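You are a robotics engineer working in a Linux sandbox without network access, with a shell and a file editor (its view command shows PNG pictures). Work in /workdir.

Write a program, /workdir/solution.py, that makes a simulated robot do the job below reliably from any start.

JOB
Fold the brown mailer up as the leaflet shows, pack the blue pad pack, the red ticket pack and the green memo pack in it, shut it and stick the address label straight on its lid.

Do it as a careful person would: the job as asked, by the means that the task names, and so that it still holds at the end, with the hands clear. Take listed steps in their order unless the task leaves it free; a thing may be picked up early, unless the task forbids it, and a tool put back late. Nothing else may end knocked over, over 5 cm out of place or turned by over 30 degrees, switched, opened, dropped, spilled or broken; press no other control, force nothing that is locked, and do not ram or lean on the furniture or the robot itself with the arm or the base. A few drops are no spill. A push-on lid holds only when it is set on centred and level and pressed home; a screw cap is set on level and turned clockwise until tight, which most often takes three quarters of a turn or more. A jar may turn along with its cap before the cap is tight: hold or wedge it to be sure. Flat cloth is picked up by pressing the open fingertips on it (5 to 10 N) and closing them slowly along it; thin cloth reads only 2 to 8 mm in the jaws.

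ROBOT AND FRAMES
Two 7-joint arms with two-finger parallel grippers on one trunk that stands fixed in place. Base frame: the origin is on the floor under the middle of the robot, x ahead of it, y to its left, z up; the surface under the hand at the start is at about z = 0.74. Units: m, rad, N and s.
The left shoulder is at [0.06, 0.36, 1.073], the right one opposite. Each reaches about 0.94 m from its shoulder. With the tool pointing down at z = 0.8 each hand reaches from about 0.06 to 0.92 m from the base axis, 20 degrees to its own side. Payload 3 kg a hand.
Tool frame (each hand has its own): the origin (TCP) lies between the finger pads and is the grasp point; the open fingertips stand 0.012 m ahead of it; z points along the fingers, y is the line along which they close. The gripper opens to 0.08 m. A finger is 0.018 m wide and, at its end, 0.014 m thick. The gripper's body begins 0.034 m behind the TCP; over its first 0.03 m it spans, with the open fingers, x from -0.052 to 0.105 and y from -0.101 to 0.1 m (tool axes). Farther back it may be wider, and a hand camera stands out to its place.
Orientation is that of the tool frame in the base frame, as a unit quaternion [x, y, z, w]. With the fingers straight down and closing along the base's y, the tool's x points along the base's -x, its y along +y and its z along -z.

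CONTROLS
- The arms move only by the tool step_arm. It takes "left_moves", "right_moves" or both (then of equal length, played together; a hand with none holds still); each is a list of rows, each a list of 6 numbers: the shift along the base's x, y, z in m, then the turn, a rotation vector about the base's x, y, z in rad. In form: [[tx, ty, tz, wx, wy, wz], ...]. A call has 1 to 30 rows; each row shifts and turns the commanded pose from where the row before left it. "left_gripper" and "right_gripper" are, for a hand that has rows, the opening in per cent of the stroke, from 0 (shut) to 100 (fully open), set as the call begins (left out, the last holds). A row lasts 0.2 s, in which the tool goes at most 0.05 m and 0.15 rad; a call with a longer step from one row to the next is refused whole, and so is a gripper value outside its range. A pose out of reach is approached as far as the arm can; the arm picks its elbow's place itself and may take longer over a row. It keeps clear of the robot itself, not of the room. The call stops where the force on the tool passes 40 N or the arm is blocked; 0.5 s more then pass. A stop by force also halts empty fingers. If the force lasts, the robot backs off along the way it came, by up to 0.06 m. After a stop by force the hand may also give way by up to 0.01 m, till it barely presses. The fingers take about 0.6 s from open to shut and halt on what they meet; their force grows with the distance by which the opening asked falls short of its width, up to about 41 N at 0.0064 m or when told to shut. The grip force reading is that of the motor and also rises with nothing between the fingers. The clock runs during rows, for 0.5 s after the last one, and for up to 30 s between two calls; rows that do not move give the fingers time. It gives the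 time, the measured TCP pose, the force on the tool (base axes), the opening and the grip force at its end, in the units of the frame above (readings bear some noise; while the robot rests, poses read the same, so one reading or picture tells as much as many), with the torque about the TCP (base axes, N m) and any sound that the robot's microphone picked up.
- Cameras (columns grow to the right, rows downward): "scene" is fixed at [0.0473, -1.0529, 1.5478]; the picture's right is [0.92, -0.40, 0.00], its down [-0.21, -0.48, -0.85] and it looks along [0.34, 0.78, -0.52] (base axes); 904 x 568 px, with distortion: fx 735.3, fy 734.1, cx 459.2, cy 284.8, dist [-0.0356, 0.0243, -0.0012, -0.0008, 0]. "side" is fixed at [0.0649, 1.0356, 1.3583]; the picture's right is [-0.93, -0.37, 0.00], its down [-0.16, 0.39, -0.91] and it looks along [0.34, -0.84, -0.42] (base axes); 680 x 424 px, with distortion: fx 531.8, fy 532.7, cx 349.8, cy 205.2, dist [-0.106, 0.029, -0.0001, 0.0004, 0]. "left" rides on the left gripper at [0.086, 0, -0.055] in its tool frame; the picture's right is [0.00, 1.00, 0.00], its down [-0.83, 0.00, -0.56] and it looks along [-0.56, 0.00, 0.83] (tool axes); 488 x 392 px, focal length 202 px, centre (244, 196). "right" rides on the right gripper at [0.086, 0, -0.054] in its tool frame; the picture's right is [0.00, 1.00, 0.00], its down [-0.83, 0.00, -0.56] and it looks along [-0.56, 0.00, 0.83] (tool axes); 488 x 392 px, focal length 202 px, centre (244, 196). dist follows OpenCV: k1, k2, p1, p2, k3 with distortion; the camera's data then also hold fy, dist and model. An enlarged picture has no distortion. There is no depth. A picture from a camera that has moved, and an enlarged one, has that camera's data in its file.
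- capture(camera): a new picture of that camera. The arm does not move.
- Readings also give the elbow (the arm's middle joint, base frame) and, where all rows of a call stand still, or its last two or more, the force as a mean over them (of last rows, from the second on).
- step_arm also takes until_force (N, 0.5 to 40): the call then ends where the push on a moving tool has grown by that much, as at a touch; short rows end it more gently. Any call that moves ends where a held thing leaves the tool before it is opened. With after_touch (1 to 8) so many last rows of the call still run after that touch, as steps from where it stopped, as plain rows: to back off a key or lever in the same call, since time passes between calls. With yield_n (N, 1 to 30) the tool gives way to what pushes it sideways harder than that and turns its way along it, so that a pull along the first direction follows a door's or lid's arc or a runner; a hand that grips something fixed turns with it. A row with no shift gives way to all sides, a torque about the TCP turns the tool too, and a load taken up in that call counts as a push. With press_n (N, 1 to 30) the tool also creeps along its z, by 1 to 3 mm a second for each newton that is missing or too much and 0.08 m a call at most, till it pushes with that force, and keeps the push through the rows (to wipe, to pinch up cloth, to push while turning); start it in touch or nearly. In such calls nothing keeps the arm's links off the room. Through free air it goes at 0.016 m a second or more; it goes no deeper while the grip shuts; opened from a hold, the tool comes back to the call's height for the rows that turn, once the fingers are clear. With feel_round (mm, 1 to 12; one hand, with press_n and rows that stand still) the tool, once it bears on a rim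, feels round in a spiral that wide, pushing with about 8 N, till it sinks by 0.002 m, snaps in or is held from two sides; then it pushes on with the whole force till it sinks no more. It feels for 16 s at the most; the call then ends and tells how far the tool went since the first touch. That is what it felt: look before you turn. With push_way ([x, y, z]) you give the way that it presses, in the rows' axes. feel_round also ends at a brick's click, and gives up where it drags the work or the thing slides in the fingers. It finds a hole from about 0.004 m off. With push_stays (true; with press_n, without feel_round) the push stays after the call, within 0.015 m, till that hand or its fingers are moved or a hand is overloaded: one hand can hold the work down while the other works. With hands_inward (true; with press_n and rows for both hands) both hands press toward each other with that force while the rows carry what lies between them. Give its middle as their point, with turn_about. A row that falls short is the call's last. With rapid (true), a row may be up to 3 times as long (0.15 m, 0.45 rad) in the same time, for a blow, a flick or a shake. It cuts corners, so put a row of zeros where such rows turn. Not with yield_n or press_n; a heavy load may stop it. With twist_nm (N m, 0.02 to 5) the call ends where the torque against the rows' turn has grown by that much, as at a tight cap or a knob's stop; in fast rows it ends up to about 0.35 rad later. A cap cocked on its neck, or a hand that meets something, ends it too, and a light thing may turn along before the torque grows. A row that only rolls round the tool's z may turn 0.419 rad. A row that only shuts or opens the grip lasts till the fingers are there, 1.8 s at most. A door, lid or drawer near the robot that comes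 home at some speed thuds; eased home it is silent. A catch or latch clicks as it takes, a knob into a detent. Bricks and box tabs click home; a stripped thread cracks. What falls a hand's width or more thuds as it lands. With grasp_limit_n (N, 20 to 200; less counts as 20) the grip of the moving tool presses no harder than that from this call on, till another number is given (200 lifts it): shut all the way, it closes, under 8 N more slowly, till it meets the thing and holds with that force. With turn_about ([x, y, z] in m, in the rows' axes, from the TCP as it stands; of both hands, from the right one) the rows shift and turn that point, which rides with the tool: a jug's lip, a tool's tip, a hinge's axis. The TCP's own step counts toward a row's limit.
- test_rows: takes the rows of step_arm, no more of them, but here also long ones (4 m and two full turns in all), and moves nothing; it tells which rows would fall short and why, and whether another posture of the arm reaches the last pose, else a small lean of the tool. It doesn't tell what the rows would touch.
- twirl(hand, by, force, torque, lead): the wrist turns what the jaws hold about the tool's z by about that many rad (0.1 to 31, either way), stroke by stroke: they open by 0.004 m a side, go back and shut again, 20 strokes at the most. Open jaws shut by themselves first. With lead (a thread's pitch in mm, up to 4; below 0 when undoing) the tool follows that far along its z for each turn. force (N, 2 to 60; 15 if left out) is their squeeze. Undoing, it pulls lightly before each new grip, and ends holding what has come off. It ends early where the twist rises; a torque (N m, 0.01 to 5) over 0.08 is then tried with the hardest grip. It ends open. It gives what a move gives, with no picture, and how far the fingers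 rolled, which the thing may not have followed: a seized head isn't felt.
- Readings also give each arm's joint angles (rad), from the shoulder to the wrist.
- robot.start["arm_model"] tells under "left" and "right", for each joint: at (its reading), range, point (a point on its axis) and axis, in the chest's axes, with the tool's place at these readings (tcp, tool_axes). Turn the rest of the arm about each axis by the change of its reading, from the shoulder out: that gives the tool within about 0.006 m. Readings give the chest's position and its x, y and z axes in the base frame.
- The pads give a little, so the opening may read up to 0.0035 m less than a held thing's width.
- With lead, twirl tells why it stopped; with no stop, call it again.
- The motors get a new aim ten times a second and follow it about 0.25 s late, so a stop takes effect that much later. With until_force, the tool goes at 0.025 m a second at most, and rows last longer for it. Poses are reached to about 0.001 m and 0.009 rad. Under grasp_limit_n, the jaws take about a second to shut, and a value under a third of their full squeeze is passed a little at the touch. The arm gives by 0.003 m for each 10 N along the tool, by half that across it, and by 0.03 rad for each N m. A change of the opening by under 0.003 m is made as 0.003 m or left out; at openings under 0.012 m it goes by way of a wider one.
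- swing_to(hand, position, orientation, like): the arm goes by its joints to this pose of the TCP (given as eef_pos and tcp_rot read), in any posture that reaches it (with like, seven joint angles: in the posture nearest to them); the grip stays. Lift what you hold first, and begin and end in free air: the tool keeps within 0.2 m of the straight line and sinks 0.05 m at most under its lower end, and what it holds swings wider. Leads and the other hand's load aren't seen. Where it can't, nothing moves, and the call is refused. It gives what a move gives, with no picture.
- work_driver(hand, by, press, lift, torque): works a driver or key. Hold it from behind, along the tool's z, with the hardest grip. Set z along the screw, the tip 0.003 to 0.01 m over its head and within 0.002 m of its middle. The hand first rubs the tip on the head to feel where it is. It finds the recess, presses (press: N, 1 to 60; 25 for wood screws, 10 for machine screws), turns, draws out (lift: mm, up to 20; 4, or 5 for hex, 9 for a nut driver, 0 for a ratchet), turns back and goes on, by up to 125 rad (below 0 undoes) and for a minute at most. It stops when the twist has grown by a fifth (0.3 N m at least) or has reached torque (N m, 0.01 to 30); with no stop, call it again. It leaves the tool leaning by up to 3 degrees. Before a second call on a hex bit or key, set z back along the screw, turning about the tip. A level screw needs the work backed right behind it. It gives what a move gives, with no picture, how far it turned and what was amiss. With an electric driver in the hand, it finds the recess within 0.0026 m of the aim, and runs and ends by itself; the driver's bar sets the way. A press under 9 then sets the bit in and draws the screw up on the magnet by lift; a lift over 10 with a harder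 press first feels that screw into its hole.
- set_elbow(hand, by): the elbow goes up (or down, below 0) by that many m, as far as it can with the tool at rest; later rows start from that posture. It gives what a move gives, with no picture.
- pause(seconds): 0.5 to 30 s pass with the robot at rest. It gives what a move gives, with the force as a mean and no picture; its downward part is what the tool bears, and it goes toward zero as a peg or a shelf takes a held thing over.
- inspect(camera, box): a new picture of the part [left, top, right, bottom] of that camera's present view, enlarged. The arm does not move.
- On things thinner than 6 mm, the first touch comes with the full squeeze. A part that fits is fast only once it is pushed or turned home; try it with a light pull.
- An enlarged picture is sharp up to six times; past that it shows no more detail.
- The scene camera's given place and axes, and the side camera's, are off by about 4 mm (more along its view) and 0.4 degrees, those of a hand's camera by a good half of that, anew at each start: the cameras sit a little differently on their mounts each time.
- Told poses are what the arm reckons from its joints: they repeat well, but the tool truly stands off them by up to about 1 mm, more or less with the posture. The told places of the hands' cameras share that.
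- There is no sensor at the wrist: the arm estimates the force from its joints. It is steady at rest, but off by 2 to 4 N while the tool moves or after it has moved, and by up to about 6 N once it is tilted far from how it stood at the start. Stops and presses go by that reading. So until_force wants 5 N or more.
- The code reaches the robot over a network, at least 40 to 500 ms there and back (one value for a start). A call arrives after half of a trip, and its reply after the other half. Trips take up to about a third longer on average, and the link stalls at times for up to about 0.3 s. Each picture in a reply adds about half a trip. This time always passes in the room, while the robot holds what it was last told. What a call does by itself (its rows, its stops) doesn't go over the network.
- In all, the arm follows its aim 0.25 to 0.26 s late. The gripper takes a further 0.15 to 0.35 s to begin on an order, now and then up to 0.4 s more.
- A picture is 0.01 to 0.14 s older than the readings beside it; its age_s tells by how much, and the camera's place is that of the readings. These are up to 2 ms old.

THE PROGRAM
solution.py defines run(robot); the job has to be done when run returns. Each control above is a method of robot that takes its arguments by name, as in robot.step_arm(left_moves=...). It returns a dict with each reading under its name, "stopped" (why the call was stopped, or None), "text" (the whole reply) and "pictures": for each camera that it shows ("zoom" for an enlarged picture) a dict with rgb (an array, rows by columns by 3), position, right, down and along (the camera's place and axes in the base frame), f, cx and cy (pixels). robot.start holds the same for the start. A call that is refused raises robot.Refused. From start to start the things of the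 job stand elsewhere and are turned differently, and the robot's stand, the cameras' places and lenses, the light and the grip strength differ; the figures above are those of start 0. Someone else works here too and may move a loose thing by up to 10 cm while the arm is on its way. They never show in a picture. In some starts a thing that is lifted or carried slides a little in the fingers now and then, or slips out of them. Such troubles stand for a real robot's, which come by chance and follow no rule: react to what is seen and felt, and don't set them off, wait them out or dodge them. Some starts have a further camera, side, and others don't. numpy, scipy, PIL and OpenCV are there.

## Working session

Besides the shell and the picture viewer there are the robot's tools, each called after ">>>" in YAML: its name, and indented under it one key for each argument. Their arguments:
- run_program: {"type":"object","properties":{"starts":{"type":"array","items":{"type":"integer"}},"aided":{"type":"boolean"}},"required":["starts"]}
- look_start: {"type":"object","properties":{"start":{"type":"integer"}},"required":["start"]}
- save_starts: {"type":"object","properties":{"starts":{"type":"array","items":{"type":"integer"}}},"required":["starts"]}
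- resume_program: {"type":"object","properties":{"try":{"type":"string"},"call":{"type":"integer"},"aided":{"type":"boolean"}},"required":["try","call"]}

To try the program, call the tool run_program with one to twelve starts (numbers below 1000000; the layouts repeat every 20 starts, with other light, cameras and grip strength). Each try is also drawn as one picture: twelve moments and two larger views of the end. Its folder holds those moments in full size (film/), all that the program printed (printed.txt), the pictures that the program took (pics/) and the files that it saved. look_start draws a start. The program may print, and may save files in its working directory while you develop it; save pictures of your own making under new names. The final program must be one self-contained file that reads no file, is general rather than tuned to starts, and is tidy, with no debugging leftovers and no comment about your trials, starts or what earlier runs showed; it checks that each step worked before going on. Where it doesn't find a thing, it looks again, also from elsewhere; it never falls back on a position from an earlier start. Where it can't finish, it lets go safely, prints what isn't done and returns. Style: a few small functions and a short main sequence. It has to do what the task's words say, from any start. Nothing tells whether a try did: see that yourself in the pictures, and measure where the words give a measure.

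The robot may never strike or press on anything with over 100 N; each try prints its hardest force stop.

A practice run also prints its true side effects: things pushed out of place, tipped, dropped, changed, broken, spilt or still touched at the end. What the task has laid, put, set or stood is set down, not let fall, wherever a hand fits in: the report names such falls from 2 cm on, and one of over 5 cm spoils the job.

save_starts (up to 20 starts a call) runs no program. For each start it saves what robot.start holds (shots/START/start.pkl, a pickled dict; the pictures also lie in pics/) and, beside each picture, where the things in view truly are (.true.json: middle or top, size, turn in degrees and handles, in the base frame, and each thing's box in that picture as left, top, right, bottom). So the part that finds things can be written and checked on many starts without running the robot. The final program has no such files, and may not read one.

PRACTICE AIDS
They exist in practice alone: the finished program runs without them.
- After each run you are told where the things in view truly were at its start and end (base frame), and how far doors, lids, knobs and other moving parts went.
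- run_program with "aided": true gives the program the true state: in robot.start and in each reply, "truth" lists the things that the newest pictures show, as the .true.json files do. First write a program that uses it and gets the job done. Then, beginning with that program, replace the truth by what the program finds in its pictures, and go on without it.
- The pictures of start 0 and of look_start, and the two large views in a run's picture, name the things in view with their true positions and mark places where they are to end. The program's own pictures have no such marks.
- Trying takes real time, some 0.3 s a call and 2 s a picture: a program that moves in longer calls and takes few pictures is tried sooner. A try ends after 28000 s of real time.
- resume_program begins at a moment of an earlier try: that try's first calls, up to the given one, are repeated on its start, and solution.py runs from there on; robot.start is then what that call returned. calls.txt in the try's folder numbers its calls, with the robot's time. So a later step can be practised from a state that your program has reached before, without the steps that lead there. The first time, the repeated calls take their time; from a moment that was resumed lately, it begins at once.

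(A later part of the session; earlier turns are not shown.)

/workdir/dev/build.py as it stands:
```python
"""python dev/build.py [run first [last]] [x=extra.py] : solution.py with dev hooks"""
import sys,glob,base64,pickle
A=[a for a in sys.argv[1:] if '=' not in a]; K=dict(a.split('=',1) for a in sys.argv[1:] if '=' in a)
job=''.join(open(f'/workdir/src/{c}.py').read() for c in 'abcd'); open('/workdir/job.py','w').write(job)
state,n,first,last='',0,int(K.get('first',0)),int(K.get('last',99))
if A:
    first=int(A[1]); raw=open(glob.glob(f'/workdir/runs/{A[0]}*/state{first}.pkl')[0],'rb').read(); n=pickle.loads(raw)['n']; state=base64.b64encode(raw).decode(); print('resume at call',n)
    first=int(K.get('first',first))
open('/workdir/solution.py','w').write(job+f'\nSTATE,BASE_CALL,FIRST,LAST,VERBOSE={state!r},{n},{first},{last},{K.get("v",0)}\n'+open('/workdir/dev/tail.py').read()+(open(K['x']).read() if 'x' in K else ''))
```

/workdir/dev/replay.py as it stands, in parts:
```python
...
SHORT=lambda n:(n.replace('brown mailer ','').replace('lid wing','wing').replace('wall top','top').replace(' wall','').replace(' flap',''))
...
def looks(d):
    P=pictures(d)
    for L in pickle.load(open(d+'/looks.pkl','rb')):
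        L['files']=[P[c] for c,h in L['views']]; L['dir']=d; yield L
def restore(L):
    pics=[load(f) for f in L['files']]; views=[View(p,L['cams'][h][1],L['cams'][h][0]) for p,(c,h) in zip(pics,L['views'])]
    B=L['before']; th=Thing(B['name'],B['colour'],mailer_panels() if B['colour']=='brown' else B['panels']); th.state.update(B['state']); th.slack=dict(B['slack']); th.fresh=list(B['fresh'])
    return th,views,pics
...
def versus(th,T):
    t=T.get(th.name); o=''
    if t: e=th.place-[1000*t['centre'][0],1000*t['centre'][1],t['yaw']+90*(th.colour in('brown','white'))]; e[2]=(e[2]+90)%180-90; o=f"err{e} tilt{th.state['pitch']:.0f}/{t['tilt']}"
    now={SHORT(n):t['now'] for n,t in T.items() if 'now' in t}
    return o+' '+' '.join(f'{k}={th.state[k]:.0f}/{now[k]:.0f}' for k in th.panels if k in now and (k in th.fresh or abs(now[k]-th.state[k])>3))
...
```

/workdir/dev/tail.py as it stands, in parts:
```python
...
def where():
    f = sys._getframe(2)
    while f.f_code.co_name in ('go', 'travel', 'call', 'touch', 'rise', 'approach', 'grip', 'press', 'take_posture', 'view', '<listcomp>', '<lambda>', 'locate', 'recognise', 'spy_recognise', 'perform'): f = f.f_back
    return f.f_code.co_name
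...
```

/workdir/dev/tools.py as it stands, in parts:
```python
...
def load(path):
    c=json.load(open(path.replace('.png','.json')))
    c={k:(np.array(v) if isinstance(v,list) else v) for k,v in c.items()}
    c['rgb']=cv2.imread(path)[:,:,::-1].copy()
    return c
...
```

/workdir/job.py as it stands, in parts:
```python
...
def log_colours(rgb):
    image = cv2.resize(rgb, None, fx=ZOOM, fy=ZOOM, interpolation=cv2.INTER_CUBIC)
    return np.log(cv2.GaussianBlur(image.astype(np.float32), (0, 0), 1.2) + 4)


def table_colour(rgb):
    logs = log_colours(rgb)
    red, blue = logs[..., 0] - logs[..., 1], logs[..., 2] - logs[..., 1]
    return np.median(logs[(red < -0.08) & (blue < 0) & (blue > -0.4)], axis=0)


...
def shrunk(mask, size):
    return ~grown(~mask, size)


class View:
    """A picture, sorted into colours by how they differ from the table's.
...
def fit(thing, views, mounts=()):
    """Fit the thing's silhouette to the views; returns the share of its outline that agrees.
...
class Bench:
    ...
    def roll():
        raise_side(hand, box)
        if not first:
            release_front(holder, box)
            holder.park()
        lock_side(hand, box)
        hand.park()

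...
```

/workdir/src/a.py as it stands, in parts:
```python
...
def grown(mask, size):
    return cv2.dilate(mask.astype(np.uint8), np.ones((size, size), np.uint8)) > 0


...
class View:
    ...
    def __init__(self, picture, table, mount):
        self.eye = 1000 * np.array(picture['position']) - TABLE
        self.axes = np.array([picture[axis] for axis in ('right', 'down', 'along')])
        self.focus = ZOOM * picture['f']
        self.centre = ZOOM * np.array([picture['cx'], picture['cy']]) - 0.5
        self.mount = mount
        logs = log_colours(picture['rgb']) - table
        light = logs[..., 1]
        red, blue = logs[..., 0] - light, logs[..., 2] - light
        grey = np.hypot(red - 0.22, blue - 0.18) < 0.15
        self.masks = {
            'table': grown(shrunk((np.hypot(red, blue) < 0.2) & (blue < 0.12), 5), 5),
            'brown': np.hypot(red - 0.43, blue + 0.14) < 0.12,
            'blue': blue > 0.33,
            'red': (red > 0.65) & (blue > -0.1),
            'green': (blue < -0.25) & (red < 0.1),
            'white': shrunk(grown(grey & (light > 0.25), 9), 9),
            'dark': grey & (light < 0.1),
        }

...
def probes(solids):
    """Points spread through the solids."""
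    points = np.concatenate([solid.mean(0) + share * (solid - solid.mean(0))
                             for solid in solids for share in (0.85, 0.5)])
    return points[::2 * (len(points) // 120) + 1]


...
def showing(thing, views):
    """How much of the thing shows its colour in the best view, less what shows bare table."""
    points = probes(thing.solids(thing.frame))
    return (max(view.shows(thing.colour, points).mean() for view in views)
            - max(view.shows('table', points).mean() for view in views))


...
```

View /workdir/pics/a.png

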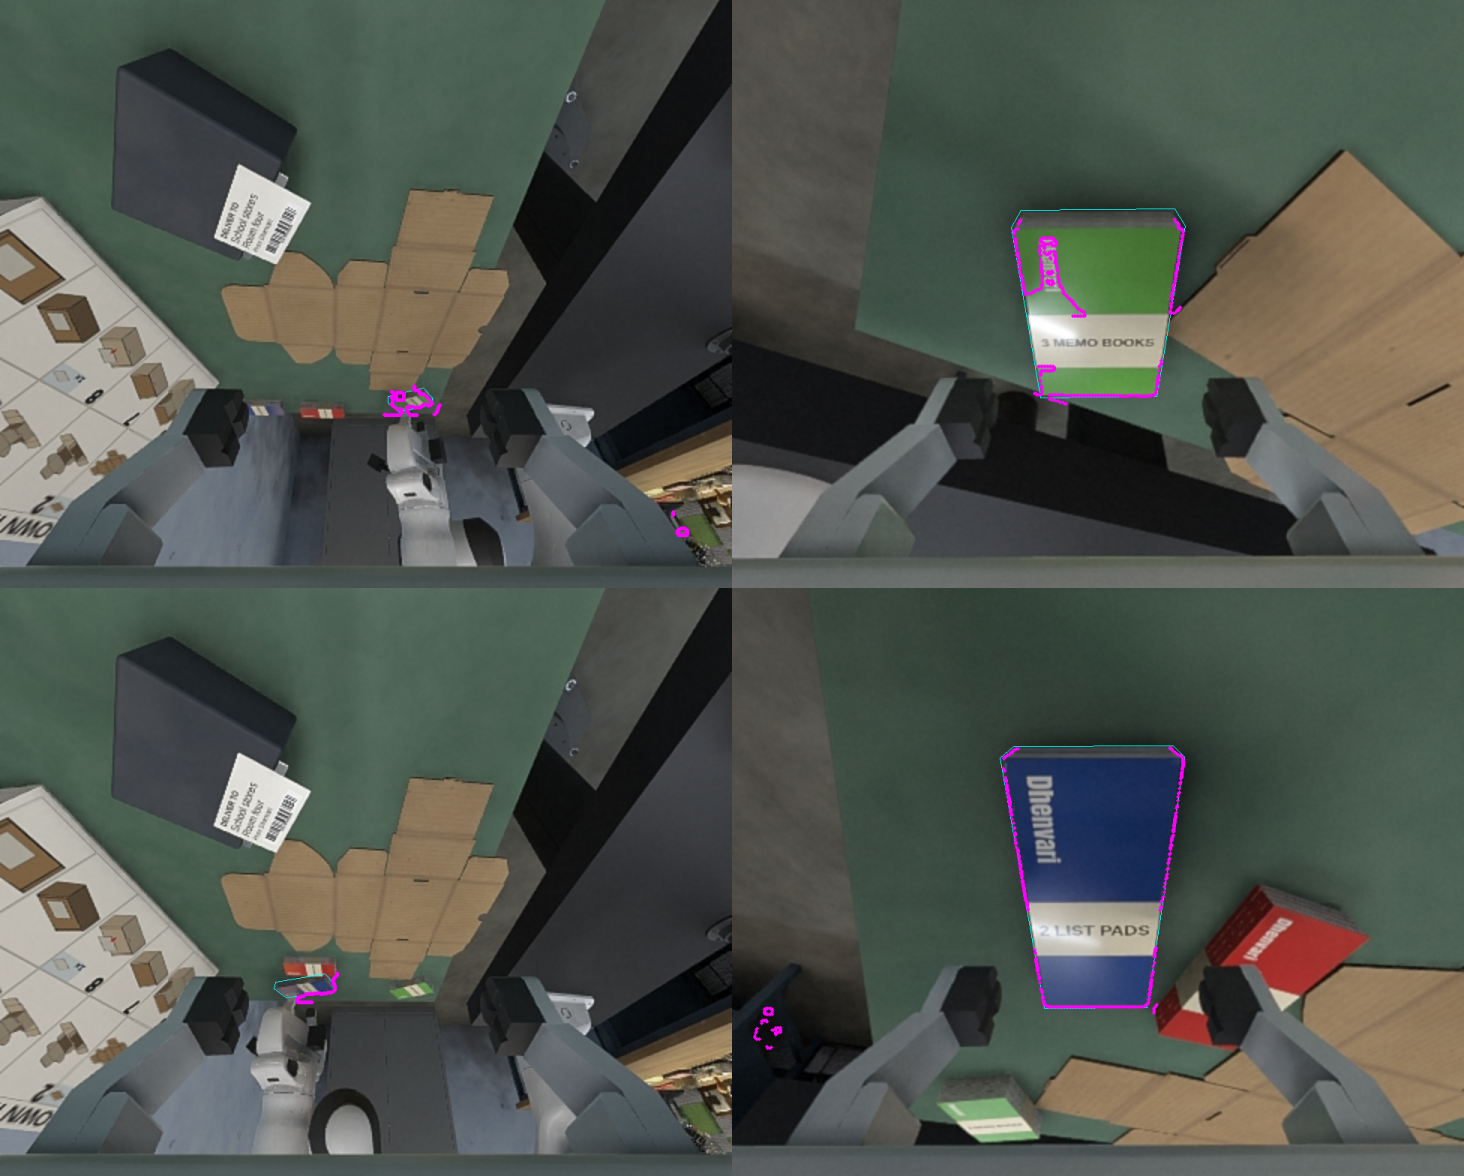

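```bash
cd /workdir; cat > /tmp/t.py <<'E'
import sys; sys.path[:0]=['/workdir/dev']
from replay import *
np.set_printoptions(precision=2)
for r in('061','062'):
    d=glob.glob(f'/workdir/runs/{r}*')[0]; Ls=list(looks(d)); print(r,{h:c[0] for h,c in Ls[0]['cams'].items()})
L=[L for L in Ls if L['n']==13][0]; th,views,pics=restore(L)
print(pics[1]['position'],pics[1]['right'],pics[1]['along'],pics[1]['cx'],pics[1]['cy'],pics[1]['f'])
for zero in(0,1):
  for v in views:
    th,_,_=restore(L)
    if zero: v.mount=np.zeros(6)
    q=fit(th,[v]); print(zero,versus(th,L['truth']),q)
# finger symmetry
for f in L['files']+Ls[0]['files']:
    im=load(f)['rgb'].astype(float).sum(2); best=[]
    for r0,r1 in((262,300),(330,375)):
        g=np.abs(np.gradient(np.log(im[r0:r1]+30),axis=1)); g=cv2.resize(g,None,fx=4,fy=1,interpolation=cv2.INTER_CUBIC); W=g.shape[1]
        S=np.arange(-60,61); c=[(np.minimum(g,np.roll(g[:,::-1],s,1))[:,W//2-700:W//2+700]).sum() for s in S]; best.append(S[np.argmax(c)]/8)
    print(f[-14:],best)
E
python /tmp/t.py; grep -n "" runs/062*/calls.txt | sed -n 9,16p | cut -c1-200; cat runs/062*/pics/013_left.json | head -c 700
```

```text
061 {'right': array([ 0.85, -2.93,  1.82, -0.02,  0.14, -0.2 ]), 'left': array([-2.47,  1.19,  7.37, -0.09,  0.11,  0.19])}
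062 {'right': array([ 1.09, -3.36,  1.49, -0.06,  0.08, -0.14]), 'left': array([-2.23,  1.23,  7.05, -0.12,  0.08,  0.29])}
[0.68 0.25 0.85] [ 0.33 -0.95 -0.  ] [-0.53 -0.18 -0.83] 244.0 196.0 202.4
0 err[-0.49  2.92 -0.75] tilt0/0  0.680672268907563
0 err[-0.16  3.53 -0.06] tilt0/0  0.9816933638443935
1 err[ 2.53  9.17 -1.16] tilt0/0  0.680672268907563
1 err[2.47 2.27 0.09] tilt0/0  0.9816933638443935
/015_right.png [np.float64(-1.0), np.float64(-1.375)]
s/016_left.png [np.float64(1.75), np.float64(2.5)]
/002_right.png [np.float64(-1.0), np.float64(-1.375)]
s/004_left.png [np.float64(1.75), np.float64(2.5)]
/007_right.png [np.float64(-1.0), np.float64(-1.25)]
s/009_left.png [np.float64(1.75), np.float64(2.0)]
9:9 20.0 s capture
10:10 20.4 s capture
11:11 28.2 s step_arm
12:12 28.5 s capture
13:13 28.8 s capture
14:14 30.9 s step_arm
15:15 33.8 s step_arm
16:16 35.7 s step_armcat: 'runs/062*/pics/013_left.json': No such file or directory
```

```bash
cd /workdir; cat > /tmp/t.py <<'E'
import sys; sys.path[:0]=['/workdir/dev']
from replay import *
np.set_printoptions(precision=2)
def stats(p,tc):
    logs=log_colours(p['rgb'])-tc; v=View(p,tc,np.zeros(6)); m=shrunk(v.masks['table'],15)
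    n,parts=cv2.connectedComponents(m.astype(np.uint8)); big=np.bincount(parts.ravel()); m=(parts>0)&(big[parts]>8000)
    return np.percentile(logs[...,1][m],[.5,50,99.5,100]) if m.any() else np.zeros(4)
o=[]
for k in range(20):
    for c in('left','right'):
        p=load(f'shots/{k}/pics/000_{c}.png'); o.append(stats(p,table_colour(p['rgb'])))
o=np.array(o); print(o[:,2].reshape(-1,2).T); print(o[:,0].min())
for r in('061','062'):
  for c in('left','right'):
    fs=sorted(glob.glob(f'runs/{r}*/pics/*_{c}.png'))[1:]; tc=table_colour(load(fs[0])['rgb']); o=np.array([stats(load(f),tc) for f in fs]); print(r,c,o[:,1].min(),o[:,1].max(),o[:,2].max())
p=load('runs/062_start18/pics/'+[L for L in looks('runs/062_start18') if L['n']==40][0]['files'][1].split('/')[-1]); logs=log_colours(p['rgb'])-tc
tc=table_colour(load(sorted(glob.glob('runs/062*/pics/*_left.png'))[1])['rgb']); logs=log_colours(p['rgb'])-tc
for x,y in((1030,300),(1045,305),(1065,300),(1080,290),(1130,270),(1060,380),(1030,260)):
    l=logs[int(y/.75),int((x-732)/.75)]; print(round(l[1],2),np.array([l[0]-l[1],l[2]-l[1]]),end='; ')
E
python /tmp/t.py
```

```text
[[0.12 0.17 0.19 0.17 0.13 0.66 0.18 0.14 0.19 0.7  0.71 0.68 0.15 0.11 0.1  0.13 0.13 0.22 0.88 0.22]
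 [0.13 0.16 0.14 0.22 0.1  0.15 0.19 0.1  0.17 0.15 0.08 0.11 0.13 0.15 0.2  0.13 0.18 0.17 0.23 0.2 ]]
-0.6945972061157226
061 left -0.03134775161743164 0.07445287704467773 0.24252598285675048
061 right -0.23791861534118652 0.19119048118591309 0.34638966321945186
062 left -0.1373288631439209 0.17068719863891602 0.2823450183868408
062 right 0.013765811920166016 0.2789268493652344 0.3695289063453673
0.59 [ 0.02 -0.04]; 0.63 [ 0.04 -0.01]; 0.54 [-0.05 -0.15]; 0.43 [-0.16 -0.36]; 0.28 [-0.25 -0.6 ]; 0.53 [-0.13 -0.31]; 0.25 [-0.23 -0.52]; 
```

```bash
cd /workdir; python - <<'E'
s=open('src/a.py').read()
s=s.replace("""        self.masks = {
            'table': grown(shrunk((np.hypot(red, blue) < 0.2) & (blue < 0.12), 5), 5),
""","""        like_table = (np.hypot(red, blue) < 0.2) & (blue < 0.12)
        glare = light > max(np.median(np.r_[light[like_table], 0]), 0) + 0.33
        self.masks = {
            'table': grown(shrunk(like_table & ~glare, 5), 5),
""").replace("'green': (blue < -0.25) & (red < 0.1),","'green': (blue < np.where(glare, 0.03, -0.25)) & (red < 0.1),").replace("for share in (0.85, 0.5)])","for share in (0.85, 0.55, 0.2)])")
open('src/a.py','w').write(s)
E
python dev/build.py; cat > dev/relook.py <<'E'
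"""python dev/relook.py runs... : redo all looks with the present code"""
from replay import *
from multiprocessing import Pool
def one(L):
    th,views,pics=restore(L); q=fit(th,views); s=showing(th,views); t=L['truth'].get(th.name); e=0
    if t: e=th.place-[1000*t['centre'][0],1000*t['centre'][1],t['yaw']+90*(th.colour in('brown','white'))]; e[2]=(e[2]+90)%180-90; e=np.abs(e).max()
    now={SHORT(n):t['now'] for n,t in L['truth'].items() if 'now' in t}; f=max([abs(now[k]-th.state[k]) for k in th.fresh if k in now],default=0)
    return th.colour,q,s,e,f,f"{L['dir'][-12:]} #{L['n']} {th.colour} q{q:.2f} s{s:.2f} "+versus(th,L['truth'])
if __name__=='__main__':
    K=dict(a.split('=') for a in sys.argv[1:] if '=' in a)
    Ls=[L for r in sys.argv[1:] if '=' not in r for d in sorted(glob.glob(f'/workdir/runs/{r}*')) for L in looks(d) if L['before']['colour'] in K.get('c','brown blue red green white')]
    with Pool(2) as P: R=P.map(one,Ls)
    for r in R:
        if r[1]<float(K.get('q',.7)) or r[2]<float(K.get('s',.45)) or r[3]>float(K.get('e',4)) or r[4]>float(K.get('f',5)): print(r[5])
    for c in sorted({r[0] for r in R}):
        A=np.array([r[1:5] for r in R if r[0]==c]); print(c,len(A),'q/s 10%',np.percentile(A[:,:2],10,axis=0).round(2).tolist(),'err 90%',np.percentile(A[:,2:],90,axis=0).round(1))
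E
export OMP_NUM_THREADS=1 OPENBLAS_NUM_THREADS=1; python dev/relook.py 062; python dev/relook.py 061 c=green,white,red,blue
```

```text
/062_start18 #8 blue q0.00 s0.00 err[-601. -227.  -19.] tilt0/0 
/062_start18 #8 red q0.00 s0.00 err[-578. -139.    2.] tilt0/0 
/062_start18 #8 green q0.00 s0.00 err[-365. -236.  -29.] tilt0/0 
/062_start18 #8 white q0.00 s0.00 err[-562.  269.   32.] tilt0/0 
/062_start18 #40 green q0.80 s0.33 err[0.3 2.8 0.2] tilt0/0 
/062_start18 #43 green q0.81 s0.38 err[0.2 2.7 0.1] tilt0/0 
/062_start18 #68 green q0.84 s0.42 err[0.2 2.7 0.2] tilt0/0 
blue 6 q/s 10% [0.42, 0.29] err 90% [302.3   0. ]
brown 3 q/s 10% [0.99, 0.98] err 90% [1.1 0. ]
green 10 q/s 10% [0.63, 0.3] err 90% [39.  0.]
red 12 q/s 10% [0.88, 0.67] err 90% [3.4 0. ]
white 4 q/s 10% [0.25, 0.3] err 90% [393.9   0. ]
/061_start18 #8 blue q0.00 s0.00 err[-601. -227.  -19.] tilt0/0 
/061_start18 #8 red q0.00 s0.00 err[-578. -139.    2.] tilt0/0 
/061_start18 #8 green q0.00 s0.00 err[-365. -236.  -29.] tilt0/0 
/061_start18 #8 white q0.00 s0.00 err[-562.  269.   32.] tilt0/0 
blue 5 q/s 10% [0.33, 0.3] err 90% [361.1   0. ]
green 5 q/s 10% [0.29, 0.2] err 90% [219.2   0. ]
red 5 q/s 10% [0.35, 0.28] err 90% [347.   0.]
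white 5 q/s 10% [0.36, 0.4] err 90% [337.7   0. ]
```

```bash
cd /workdir; wc -l src/*.py dev/tail.py
```

```text
  421 src/a.py
  250 src/b.py
  598 src/c.py
  272 src/d.py
   85 dev/tail.py
 1626 total
run042: FULL BOX formed (resume 042 end; box .452,.048 yaw 0). 2nd roll works without holder from the squeeze on
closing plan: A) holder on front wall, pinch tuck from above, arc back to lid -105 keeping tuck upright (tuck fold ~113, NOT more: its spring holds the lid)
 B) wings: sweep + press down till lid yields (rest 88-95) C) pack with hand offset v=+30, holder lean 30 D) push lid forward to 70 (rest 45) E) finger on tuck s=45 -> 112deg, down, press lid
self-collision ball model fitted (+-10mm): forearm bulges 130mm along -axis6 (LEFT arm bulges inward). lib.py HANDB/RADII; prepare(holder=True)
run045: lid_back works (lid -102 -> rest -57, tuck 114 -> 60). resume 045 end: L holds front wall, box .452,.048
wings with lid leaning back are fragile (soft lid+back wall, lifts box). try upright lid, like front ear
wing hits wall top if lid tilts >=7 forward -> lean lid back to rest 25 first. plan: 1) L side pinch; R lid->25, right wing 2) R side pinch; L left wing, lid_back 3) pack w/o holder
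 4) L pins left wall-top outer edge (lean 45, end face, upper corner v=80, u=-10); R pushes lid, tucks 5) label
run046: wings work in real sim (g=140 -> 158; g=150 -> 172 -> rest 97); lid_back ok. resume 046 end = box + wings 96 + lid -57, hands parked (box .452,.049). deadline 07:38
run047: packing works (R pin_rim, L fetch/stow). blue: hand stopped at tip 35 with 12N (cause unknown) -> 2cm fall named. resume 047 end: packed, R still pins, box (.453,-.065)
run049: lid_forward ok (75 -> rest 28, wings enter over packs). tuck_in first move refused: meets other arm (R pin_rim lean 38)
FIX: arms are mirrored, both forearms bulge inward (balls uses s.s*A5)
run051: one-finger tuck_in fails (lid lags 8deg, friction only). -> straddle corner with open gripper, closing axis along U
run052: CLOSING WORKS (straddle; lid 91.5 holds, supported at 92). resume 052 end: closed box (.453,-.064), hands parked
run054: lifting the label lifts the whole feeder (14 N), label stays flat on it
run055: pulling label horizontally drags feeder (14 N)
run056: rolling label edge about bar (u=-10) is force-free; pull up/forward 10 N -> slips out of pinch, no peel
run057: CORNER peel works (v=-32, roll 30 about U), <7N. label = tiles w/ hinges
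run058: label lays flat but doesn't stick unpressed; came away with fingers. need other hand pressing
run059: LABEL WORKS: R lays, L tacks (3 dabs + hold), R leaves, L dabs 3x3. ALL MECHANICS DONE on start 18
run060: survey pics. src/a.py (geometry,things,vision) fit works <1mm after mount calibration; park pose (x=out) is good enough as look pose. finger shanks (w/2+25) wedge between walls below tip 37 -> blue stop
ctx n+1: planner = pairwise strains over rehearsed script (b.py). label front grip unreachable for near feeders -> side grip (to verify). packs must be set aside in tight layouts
```

```bash
cd /workdir; cat src/a.py
```

```text
"""Fold a mailer up, pack it, shut it and label it.

Lengths are in mm and angles in degrees, and heights count from the table top.
Poses are 4x4 matrices. Each thing has its own axes U, V and H (up); the
mailer's U points from its front wall to its lid, and its V to the left.
"""
from copy import copy

import cv2
import numpy as np
from scipy.spatial.distance import cdist
from scipy.spatial.transform import Rotation

U, V, H = np.eye(3)
TABLE = 740 * H


class Trouble(Exception):
    """A step did not go as it should."""


# ---------------------------------------------------------------- geometry

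def unit(vector):
    return vector / np.linalg.norm(vector)


def arc(first, second, angle):
    """The direction that lies at `angle` from `first` toward `second`."""
    return first * np.cos(np.radians(angle)) + second * np.sin(np.radians(angle))


def rigid(origin=(0, 0, 0), turn=(0, 0, 0)):
    pose = np.eye(4)
    pose[:3, :3] = cv2.Rodrigues(np.radians(turn, dtype=float))[0]
    pose[:3, 3] = origin
    return pose


def about(point, turn):
    """The rotation by the vector `turn` about `point`."""
    return rigid(point, turn) @ rigid(np.negative(point))


def placed(pose, points):
    return points @ pose[:3, :3].T + pose[:3, 3]


def turned(vector, turn):
    return placed(rigid(turn=turn), vector)


def lean(toward, angle):
    """The direction of fingers that point down while the hand leans `toward` by `angle`."""
    return -arc(H, toward, angle)


def tool(point, z, x, at=(0, 0, 12)):
    """The tool pose with axes z and x that has the tool's point `at` on `point`."""
    x = unit(x - z * (x @ z))
    pose = rigid(point)
    pose[:3, :3] = np.c_[x, np.cross(z, x), z]
    return pose @ rigid(np.negative(at))


def twist(start, end):
    """The shift and the turn that lead from one pose to another."""
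    turn = Rotation.from_matrix(end[:3, :3] @ start[:3, :3].T).as_rotvec(degrees=True)
    return end[:3, 3] - start[:3, 3], turn


def moved(pose, shift=(0, 0, 0), turn=(0, 0, 0)):
    return rigid(shift) @ about(pose[:3, 3], turn) @ pose


def steps_between(start, end, step, turn_step):
    shift, turn = twist(start, end)
    count = int(max(np.linalg.norm(shift) / step, np.linalg.norm(turn) / turn_step)) + 1
    return count, shift / count, turn / count


def traced(path):
    """Closely spaced poses along a path."""
    poses = []
    for start, end in zip(path, path[1:]):
        count, shift, turn = steps_between(start, end, 15, 3)
        poses += [moved(start, k * shift, k * turn) for k in range(1, count + 1)]
    return poses


def oblong(u0, u1, v0, v1):
    return [(u0, v0), (u1, v0), (u1, v1), (u0, v1)]


def prism(outline, bottom, top):
    return np.array([(u, v, h) for h in (bottom, top) for u, v in outline], float)


# ------------------------------------------------------------------ things

CARD = 3.0
MID = CARD / 2
BASE_U, BASE_V = 51.6, 83.2
WALL, WALL_TOP, LID = 71.0, 6.7, 99.9
EAR_V, WING_V = 80.0, 72.0
RIM = 74.0
PACK_HEIGHT, PACK_GRIP = 16.0, 8.0
LABEL_HEIGHT = 75.5
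FRONT_CREASE = -BASE_U * U + MID * H
BACK_CREASE = BASE_U * U + MID * H
FEEDER = prism(oblong(-30, 113, -59, 59), -LABEL_HEIGHT, 0)


def mailer_panels():
    """name: (parent, point on the crease, axis of the crease, corners) of the flat blank."""
    tuck_half = [(222.4, 67.5), (266.5, 67.5), (276.5, 64.8), (283.8, 57.5), (286.5, 47.5)]
    ear = [(55.2, 80), (55.2, 127), (104.3, 127), (119, 101), (119.6, 80)]
    wing = [(125, 72), (127, 88), (134, 105), (149, 123), (169, 133.5), (194, 133.5), (215, 72)]
    panels = {
        'base': (None, U, U, oblong(-BASE_U, BASE_U, -BASE_V, BASE_V)),
        'front': ('base', -BASE_U * U, V, oblong(-122.4, -BASE_U, -80, 80)),
        'back': ('base', BASE_U * U, -V, oblong(BASE_U, 122.5, -80, 80)),
        'lid': ('back', 122.5 * U, -V, oblong(122.5, 222.4, -72, 72)),
        'tuck': ('lid', 222.4 * U, -V, tuck_half + [(u, -v) for u, v in tuck_half]),
    }
    for side, sign in (('left', 1), ('right', -1)):
        for name, parent, crease, outline in (
                ('front ear', 'front', EAR_V, [(-u, v) for u, v in ear]),
                ('back ear', 'back', EAR_V, ear),
                ('wing', 'lid', WING_V, wing),
                ('outer', 'base', BASE_V, oblong(-53, 53, BASE_V, 154.3)),
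                ('top', f'{side} outer', 154.3, oblong(-49, 49, 154.3, 161)),
                ('inner', f'{side} top', 161, [(-49, 161), (49, 161), (45, 230), (-45, 230)])):
            panels[f'{side} {name}'] = (parent, sign * crease * V, sign * U,
                                        [(u, sign * v) for u, v in outline])
    return {name: (parent, crease + MID * H, axis, prism(outline, 0, CARD))
            for name, (parent, crease, axis, outline) in panels.items()}


class Thing:
    """A thing of one colour, made of convex panels that may hinge on each other.

    `state` holds its place, its pitch about the back crease and each panel's fold;
    `slack` tells how far these may drift between two looks.
    """

    def __init__(self, name, colour, panels):
        self.name, self.colour, self.panels = name, colour, panels
        self.state = dict.fromkeys(['x', 'y', 'z', 'yaw', 'pitch', *panels], 0.0)
        self.slack = {'x': 10, 'y': 10, 'yaw': 5}
        self.fresh = []

    @property
    def frame(self):
        state = self.state
        return (rigid((state['x'], state['y'], state['z']), state['yaw'] * H)
                @ about(BASE_U * U, state['pitch'] * V))

    @property
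    def place(self):
        return np.array([self.state[key] for key in ('x', 'y', 'yaw')])

    def expect(self, fold, angle):
        """Note a fold that is being made, for the next look to measure."""
        self.state[fold], self.slack[fold] = angle, 3
        self.fresh = [*self.fresh, fold]

    def fix(self, fold, angle):
        self.state[fold] = angle
        self.slack.pop(fold, None)

    def tool(self, *where):
        return self.frame @ tool(*where)

    def solids(self, frame):
        poses, solids = {None: frame}, []
        for name, (parent, crease, axis, corners) in self.panels.items():
            fold = self.state[name]
            poses[name] = poses[parent] @ about(crease, fold * axis) if fold else poses[parent]
            solids.append(placed(poses[name], corners))
        return solids


class Slab(Thing):
    def __init__(self, name, colour, length, width, height):
        corners = prism(oblong(-length / 2, length / 2, -width / 2, width / 2), 0, height)
        super().__init__(name, colour, {'slab': (None, U, U, corners)})
        self.width = width


# ------------------------------------------------------------------ vision

ZOOM = 2


def log_colours(rgb):
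    image = cv2.resize(rgb, None, fx=ZOOM, fy=ZOOM, interpolation=cv2.INTER_CUBIC)
    return np.log(cv2.GaussianBlur(image.astype(np.float32), (0, 0), 1.2) + 4)


def table_colour(rgb):
    logs = log_colours(rgb)
    red, blue = logs[..., 0] - logs[..., 1], logs[..., 2] - logs[..., 1]
    return np.median(logs[(red < -0.08) & (blue < 0) & (blue > -0.4)], axis=0)


def grown(mask, size):
    return cv2.dilate(mask.astype(np.uint8), np.ones((size, size), np.uint8)) > 0


def shrunk(mask, size):
    return ~grown(~mask, size)


class View:
    """A picture, sorted into colours by how they differ from the table's.

    `mount` is the camera's error on its mount: three shifts and three turns.
    """

    def __init__(self, picture, table, mount):
        self.eye = 1000 * np.array(picture['position']) - TABLE
        self.axes = np.array([picture[axis] for axis in ('right', 'down', 'along')])
        self.focus = ZOOM * picture['f']
        self.centre = ZOOM * np.array([picture['cx'], picture['cy']]) - 0.5
        self.mount = mount
        logs = log_colours(picture['rgb']) - table
        light = logs[..., 1]
        red, blue = logs[..., 0] - light, logs[..., 2] - light
        grey = np.hypot(red - 0.22, blue - 0.18) < 0.15
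        like_table = (np.hypot(red, blue) < 0.2) & (blue < 0.12)
        glare = light > max(np.median(np.r_[light[like_table], 0]), 0) + 0.33
        self.masks = {
            'table': grown(shrunk(like_table & ~glare, 5), 5),
            'brown': np.hypot(red - 0.43, blue + 0.14) < 0.12,
            'blue': blue > 0.33,
            'red': (red > 0.65) & (blue > -0.1),
            'green': (blue < np.where(glare, 0.03, -0.25)) & (red < 0.1),
            'white': shrunk(grown(grey & (light > 0.25), 9), 9),
            'dark': grey & (light < 0.1),
        }

    def seen(self, points):
        """The points in the camera's axes."""
        return ((points - self.eye) @ self.axes.T - self.mount[:3]) @ rigid(turn=self.mount[3:])[:3, :3]

    def project(self, seen):
        return self.centre + self.focus * seen[..., :2] / np.maximum(seen[..., 2:], 5)

    def shows(self, colour, points):
        mask = np.pad(self.masks[colour], 1)
        pixels = np.clip(self.project(self.seen(points)) + 1.5, 0, np.array(mask.shape[::-1]) - 1).astype(int)
        return mask[pixels[..., 1], pixels[..., 0]]

    def outline(self, colour):
        """Pixels where the colour borders on its background, which hides nothing."""
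        inside = self.masks[colour]
        outside = ~inside if colour == 'white' else self.masks['table']
        near = grown(inside, 7 if colour in ('brown', 'white') else 25)
        pixels = np.argwhere(~outside & grown(outside, 3) & near)[:, ::-1]
        return pixels[::len(pixels) // 700 + 1].astype(float)

    def beyond(self, pixels, solids):
        """How far each pixel lies outside the solids' silhouette, in pixels or, close up, in 0.6 mm."""
        distances = []
        for solid in map(self.seen, solids):
            corners = self.project(solid)
            hull = cv2.convexHull(corners.astype(np.float32), returnPoints=False)[:, 0]
            corners, play = corners[hull], np.hypot(1, 0.6 * self.focus / np.maximum(solid[hull, 2:], 30))
            normals = (np.roll(corners, -1, axis=0) - corners) @ [[0, -1], [1, 0]]
            normals /= (np.linalg.norm(normals, axis=1, keepdims=True) + 1e-9) * (play + np.roll(play, -1)) / 2
            distances.append((normals @ pixels.T - (normals * corners).sum(1)[:, None]).max(0))
        return np.min(distances, axis=0)


def probes(solids):
    """Points spread through the solids."""
    points = np.concatenate([solid.mean(0) + share * (solid - solid.mean(0))
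                             for solid in solids for share in (0.85, 0.55, 0.2)])
    return points[::2 * (len(points) // 120) + 1]


def search(thing, views, places):
    """Put the thing at the one of the places that best matches the views."""
    marks = [(thing.colour, probes(thing.solids(np.eye(4))))]
    if thing.colour == 'white':
        marks.append(('dark', prism(oblong(45, 100, -45, 45), -15, 0)))
    yaws = np.arange(-90, 90, 7.5)
    scores = np.zeros((len(yaws), len(places)))
    for score, yaw in zip(scores, yaws):
        for colour, points in marks:
            points = places[:, None] + turned(points, yaw * H) + thing.state['z'] * H
            for view in views:
                score += view.shows(colour, points).mean(1) - view.shows('table', points).mean(1)
    turn, place = np.unravel_index(scores.argmax(), scores.shape)
    thing.state.update(x=places[place, 0], y=places[place, 1], yaw=yaws[turn])


def settle(misfit, knobs):
    """Robust least squares over knobs (container, key, expected spread)."""
    start = np.array([values[key] for values, key, _ in knobs], float)
    spreads = np.array([spread for _, _, spread in knobs])

    def misfit_at(change):
        for (values, key, _), value in zip(knobs, start + change * spreads):
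            values[key] = value
        return misfit()

    change, nudges = np.zeros(len(knobs)), np.eye(len(knobs))
    for scale in (16, 16, 8, 8, 4, 4, 3, 2, 2, 2):
        errors = misfit_at(change)
        slopes = np.array([misfit_at(change + 1e-3 * nudge) - errors for nudge in nudges]) / 1e-3
        weighted = slopes * (scale / (scale ** 2 + errors ** 2)) ** 2
        change -= np.linalg.solve(weighted @ slopes.T + nudges, weighted @ errors + change)
    return misfit_at(change)


def fit(thing, views, mounts=()):
    """Fit the thing's silhouette to the views; returns the share of its outline that agrees.

    Fresh folds may lie anywhere; where the views can't tell, they stay as expected.
    """
    outlines = [view.outline(thing.colour) for view in views]
    blur = [0.0]

    def misfit():
        solids = thing.solids(thing.frame)
        return np.concatenate([view.beyond(pixels, solids) - blur[0]
                               for view, pixels in zip(views, outlines)])

    def cost(fold, angle, expected):
        thing.state[fold] = angle
        return np.minimum(np.abs(misfit()) / 10, 1).sum() + abs(angle - expected) / 8

    for fold in thing.fresh:
        expected = thing.state[fold]
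        thing.state[fold] = min(expected + np.arange(-100, 101, 10),
                                key=lambda angle: cost(fold, angle, expected))
    spreads = {**thing.slack, **dict.fromkeys(thing.fresh, 12)}
    knobs = [(thing.state, key, spread) for key, spread in spreads.items()] + [(blur, 0, 0.3)]
    knobs += [(mount, i, 2.5 if i < 3 else 0.3) for mount in mounts for i in range(6)]
    errors = np.abs(settle(misfit, knobs))
    return (errors < 3).sum() / max((errors < 25).sum(), 60)


def showing(thing, views):
    """How much of the thing shows its colour in the best view, less what shows bare table."""
    points = probes(thing.solids(thing.frame))
    return (max(view.shows(thing.colour, points).mean() for view in views)
            - max(view.shows('table', points).mean() for view in views))


# ------------------------------------------------------- room on the table

CELL = 5
GRID = np.moveaxis(np.mgrid[100:1100:CELL, -700:700:CELL, :1][..., 0], 0, -1)
TALL = 140


def cells(points):
    index = np.rint((points[..., :2] - GRID[0, 0, :2]) / CELL).astype(int)
    return np.clip(index[..., 0], 0, GRID.shape[0] - 1), np.clip(index[..., 1], 0, GRID.shape[1] - 1)


def footprint(solids):
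    mask = np.zeros(GRID.shape[:2], np.uint8)
    for solid in solids:
        cv2.fillConvexPoly(mask, cv2.convexHull(np.column_stack(cells(solid)[::-1]).astype(np.int32)), 1)
    return mask > 0


def distances_to(mask):
    """Each cell's distance from the mask, below zero within it."""
    outside, inside = (cv2.distanceTransform(part.astype(np.uint8), cv2.DIST_L2, 5) for part in (~mask, mask))
    return CELL * np.clip(outside - inside, -100, 100)


def bare_table(views):
    seen = np.any([view.shows('table', GRID) for view in views], axis=0)
    count, parts = cv2.connectedComponents(grown(shrunk(seen, 3), 3).astype(np.uint8))
    sizes = np.bincount(parts.ravel(), minlength=2)
    return (parts > 0) & (sizes[parts] > 300)


def thinned(balls):
    """One ball (x, y, z, radius) for each small cube of space."""
    return balls[np.unique(np.rint(balls / 12), axis=0, return_index=True)[1]]


def filled(solids):
    """Balls of no size all through the solids."""
    points = np.concatenate([(solid + share * (solid[:, None] - solid)).reshape(-1, 3)
                             for solid in solids for share in (0, 0.2, 0.4)])
    return thinned(np.c_[points, np.zeros(len(points))])


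def spread_over(places, points):
    """A thing's points for each of the places (x, y, yaw)."""
    spots = (places[:, :1] + 1j * places[:, 1:2]
             + (points[:, 0] + 1j * points[:, 1]) * np.exp(1j * np.radians(places[:, 2:])))
    return np.stack(np.broadcast_arrays(spots.real, spots.imag, points[:, 2]), -1)


def below(balls, top):
    return thinned(balls[balls[:, 2] - balls[:, 3] < top] * (1, 1, 0, 1))


def lack(mask, balls, top, places, wanted):
    """For each place, how much the balls that reach below `top` lack of the wanted distance from the mask."""
    balls = below(balls, top)
    found = distances_to(mask)[cells(spread_over(places, balls))] - balls[:, 3]
    return wanted - found.min(1, initial=wanted)


def covered(balls, top, places):
    """The cells under the balls that reach below `top`, at any of the places."""
    balls, mask = below(balls, top), np.zeros(GRID.shape[:2], np.uint8)
    for points in spread_over(places, balls):
        for row, column, radius in zip(*cells(points), balls[:, 3]):
            cv2.circle(mask, (int(column), int(row)), round(radius / CELL), 1, -1)
    return shrunk(grown(mask, 7), 7)
```

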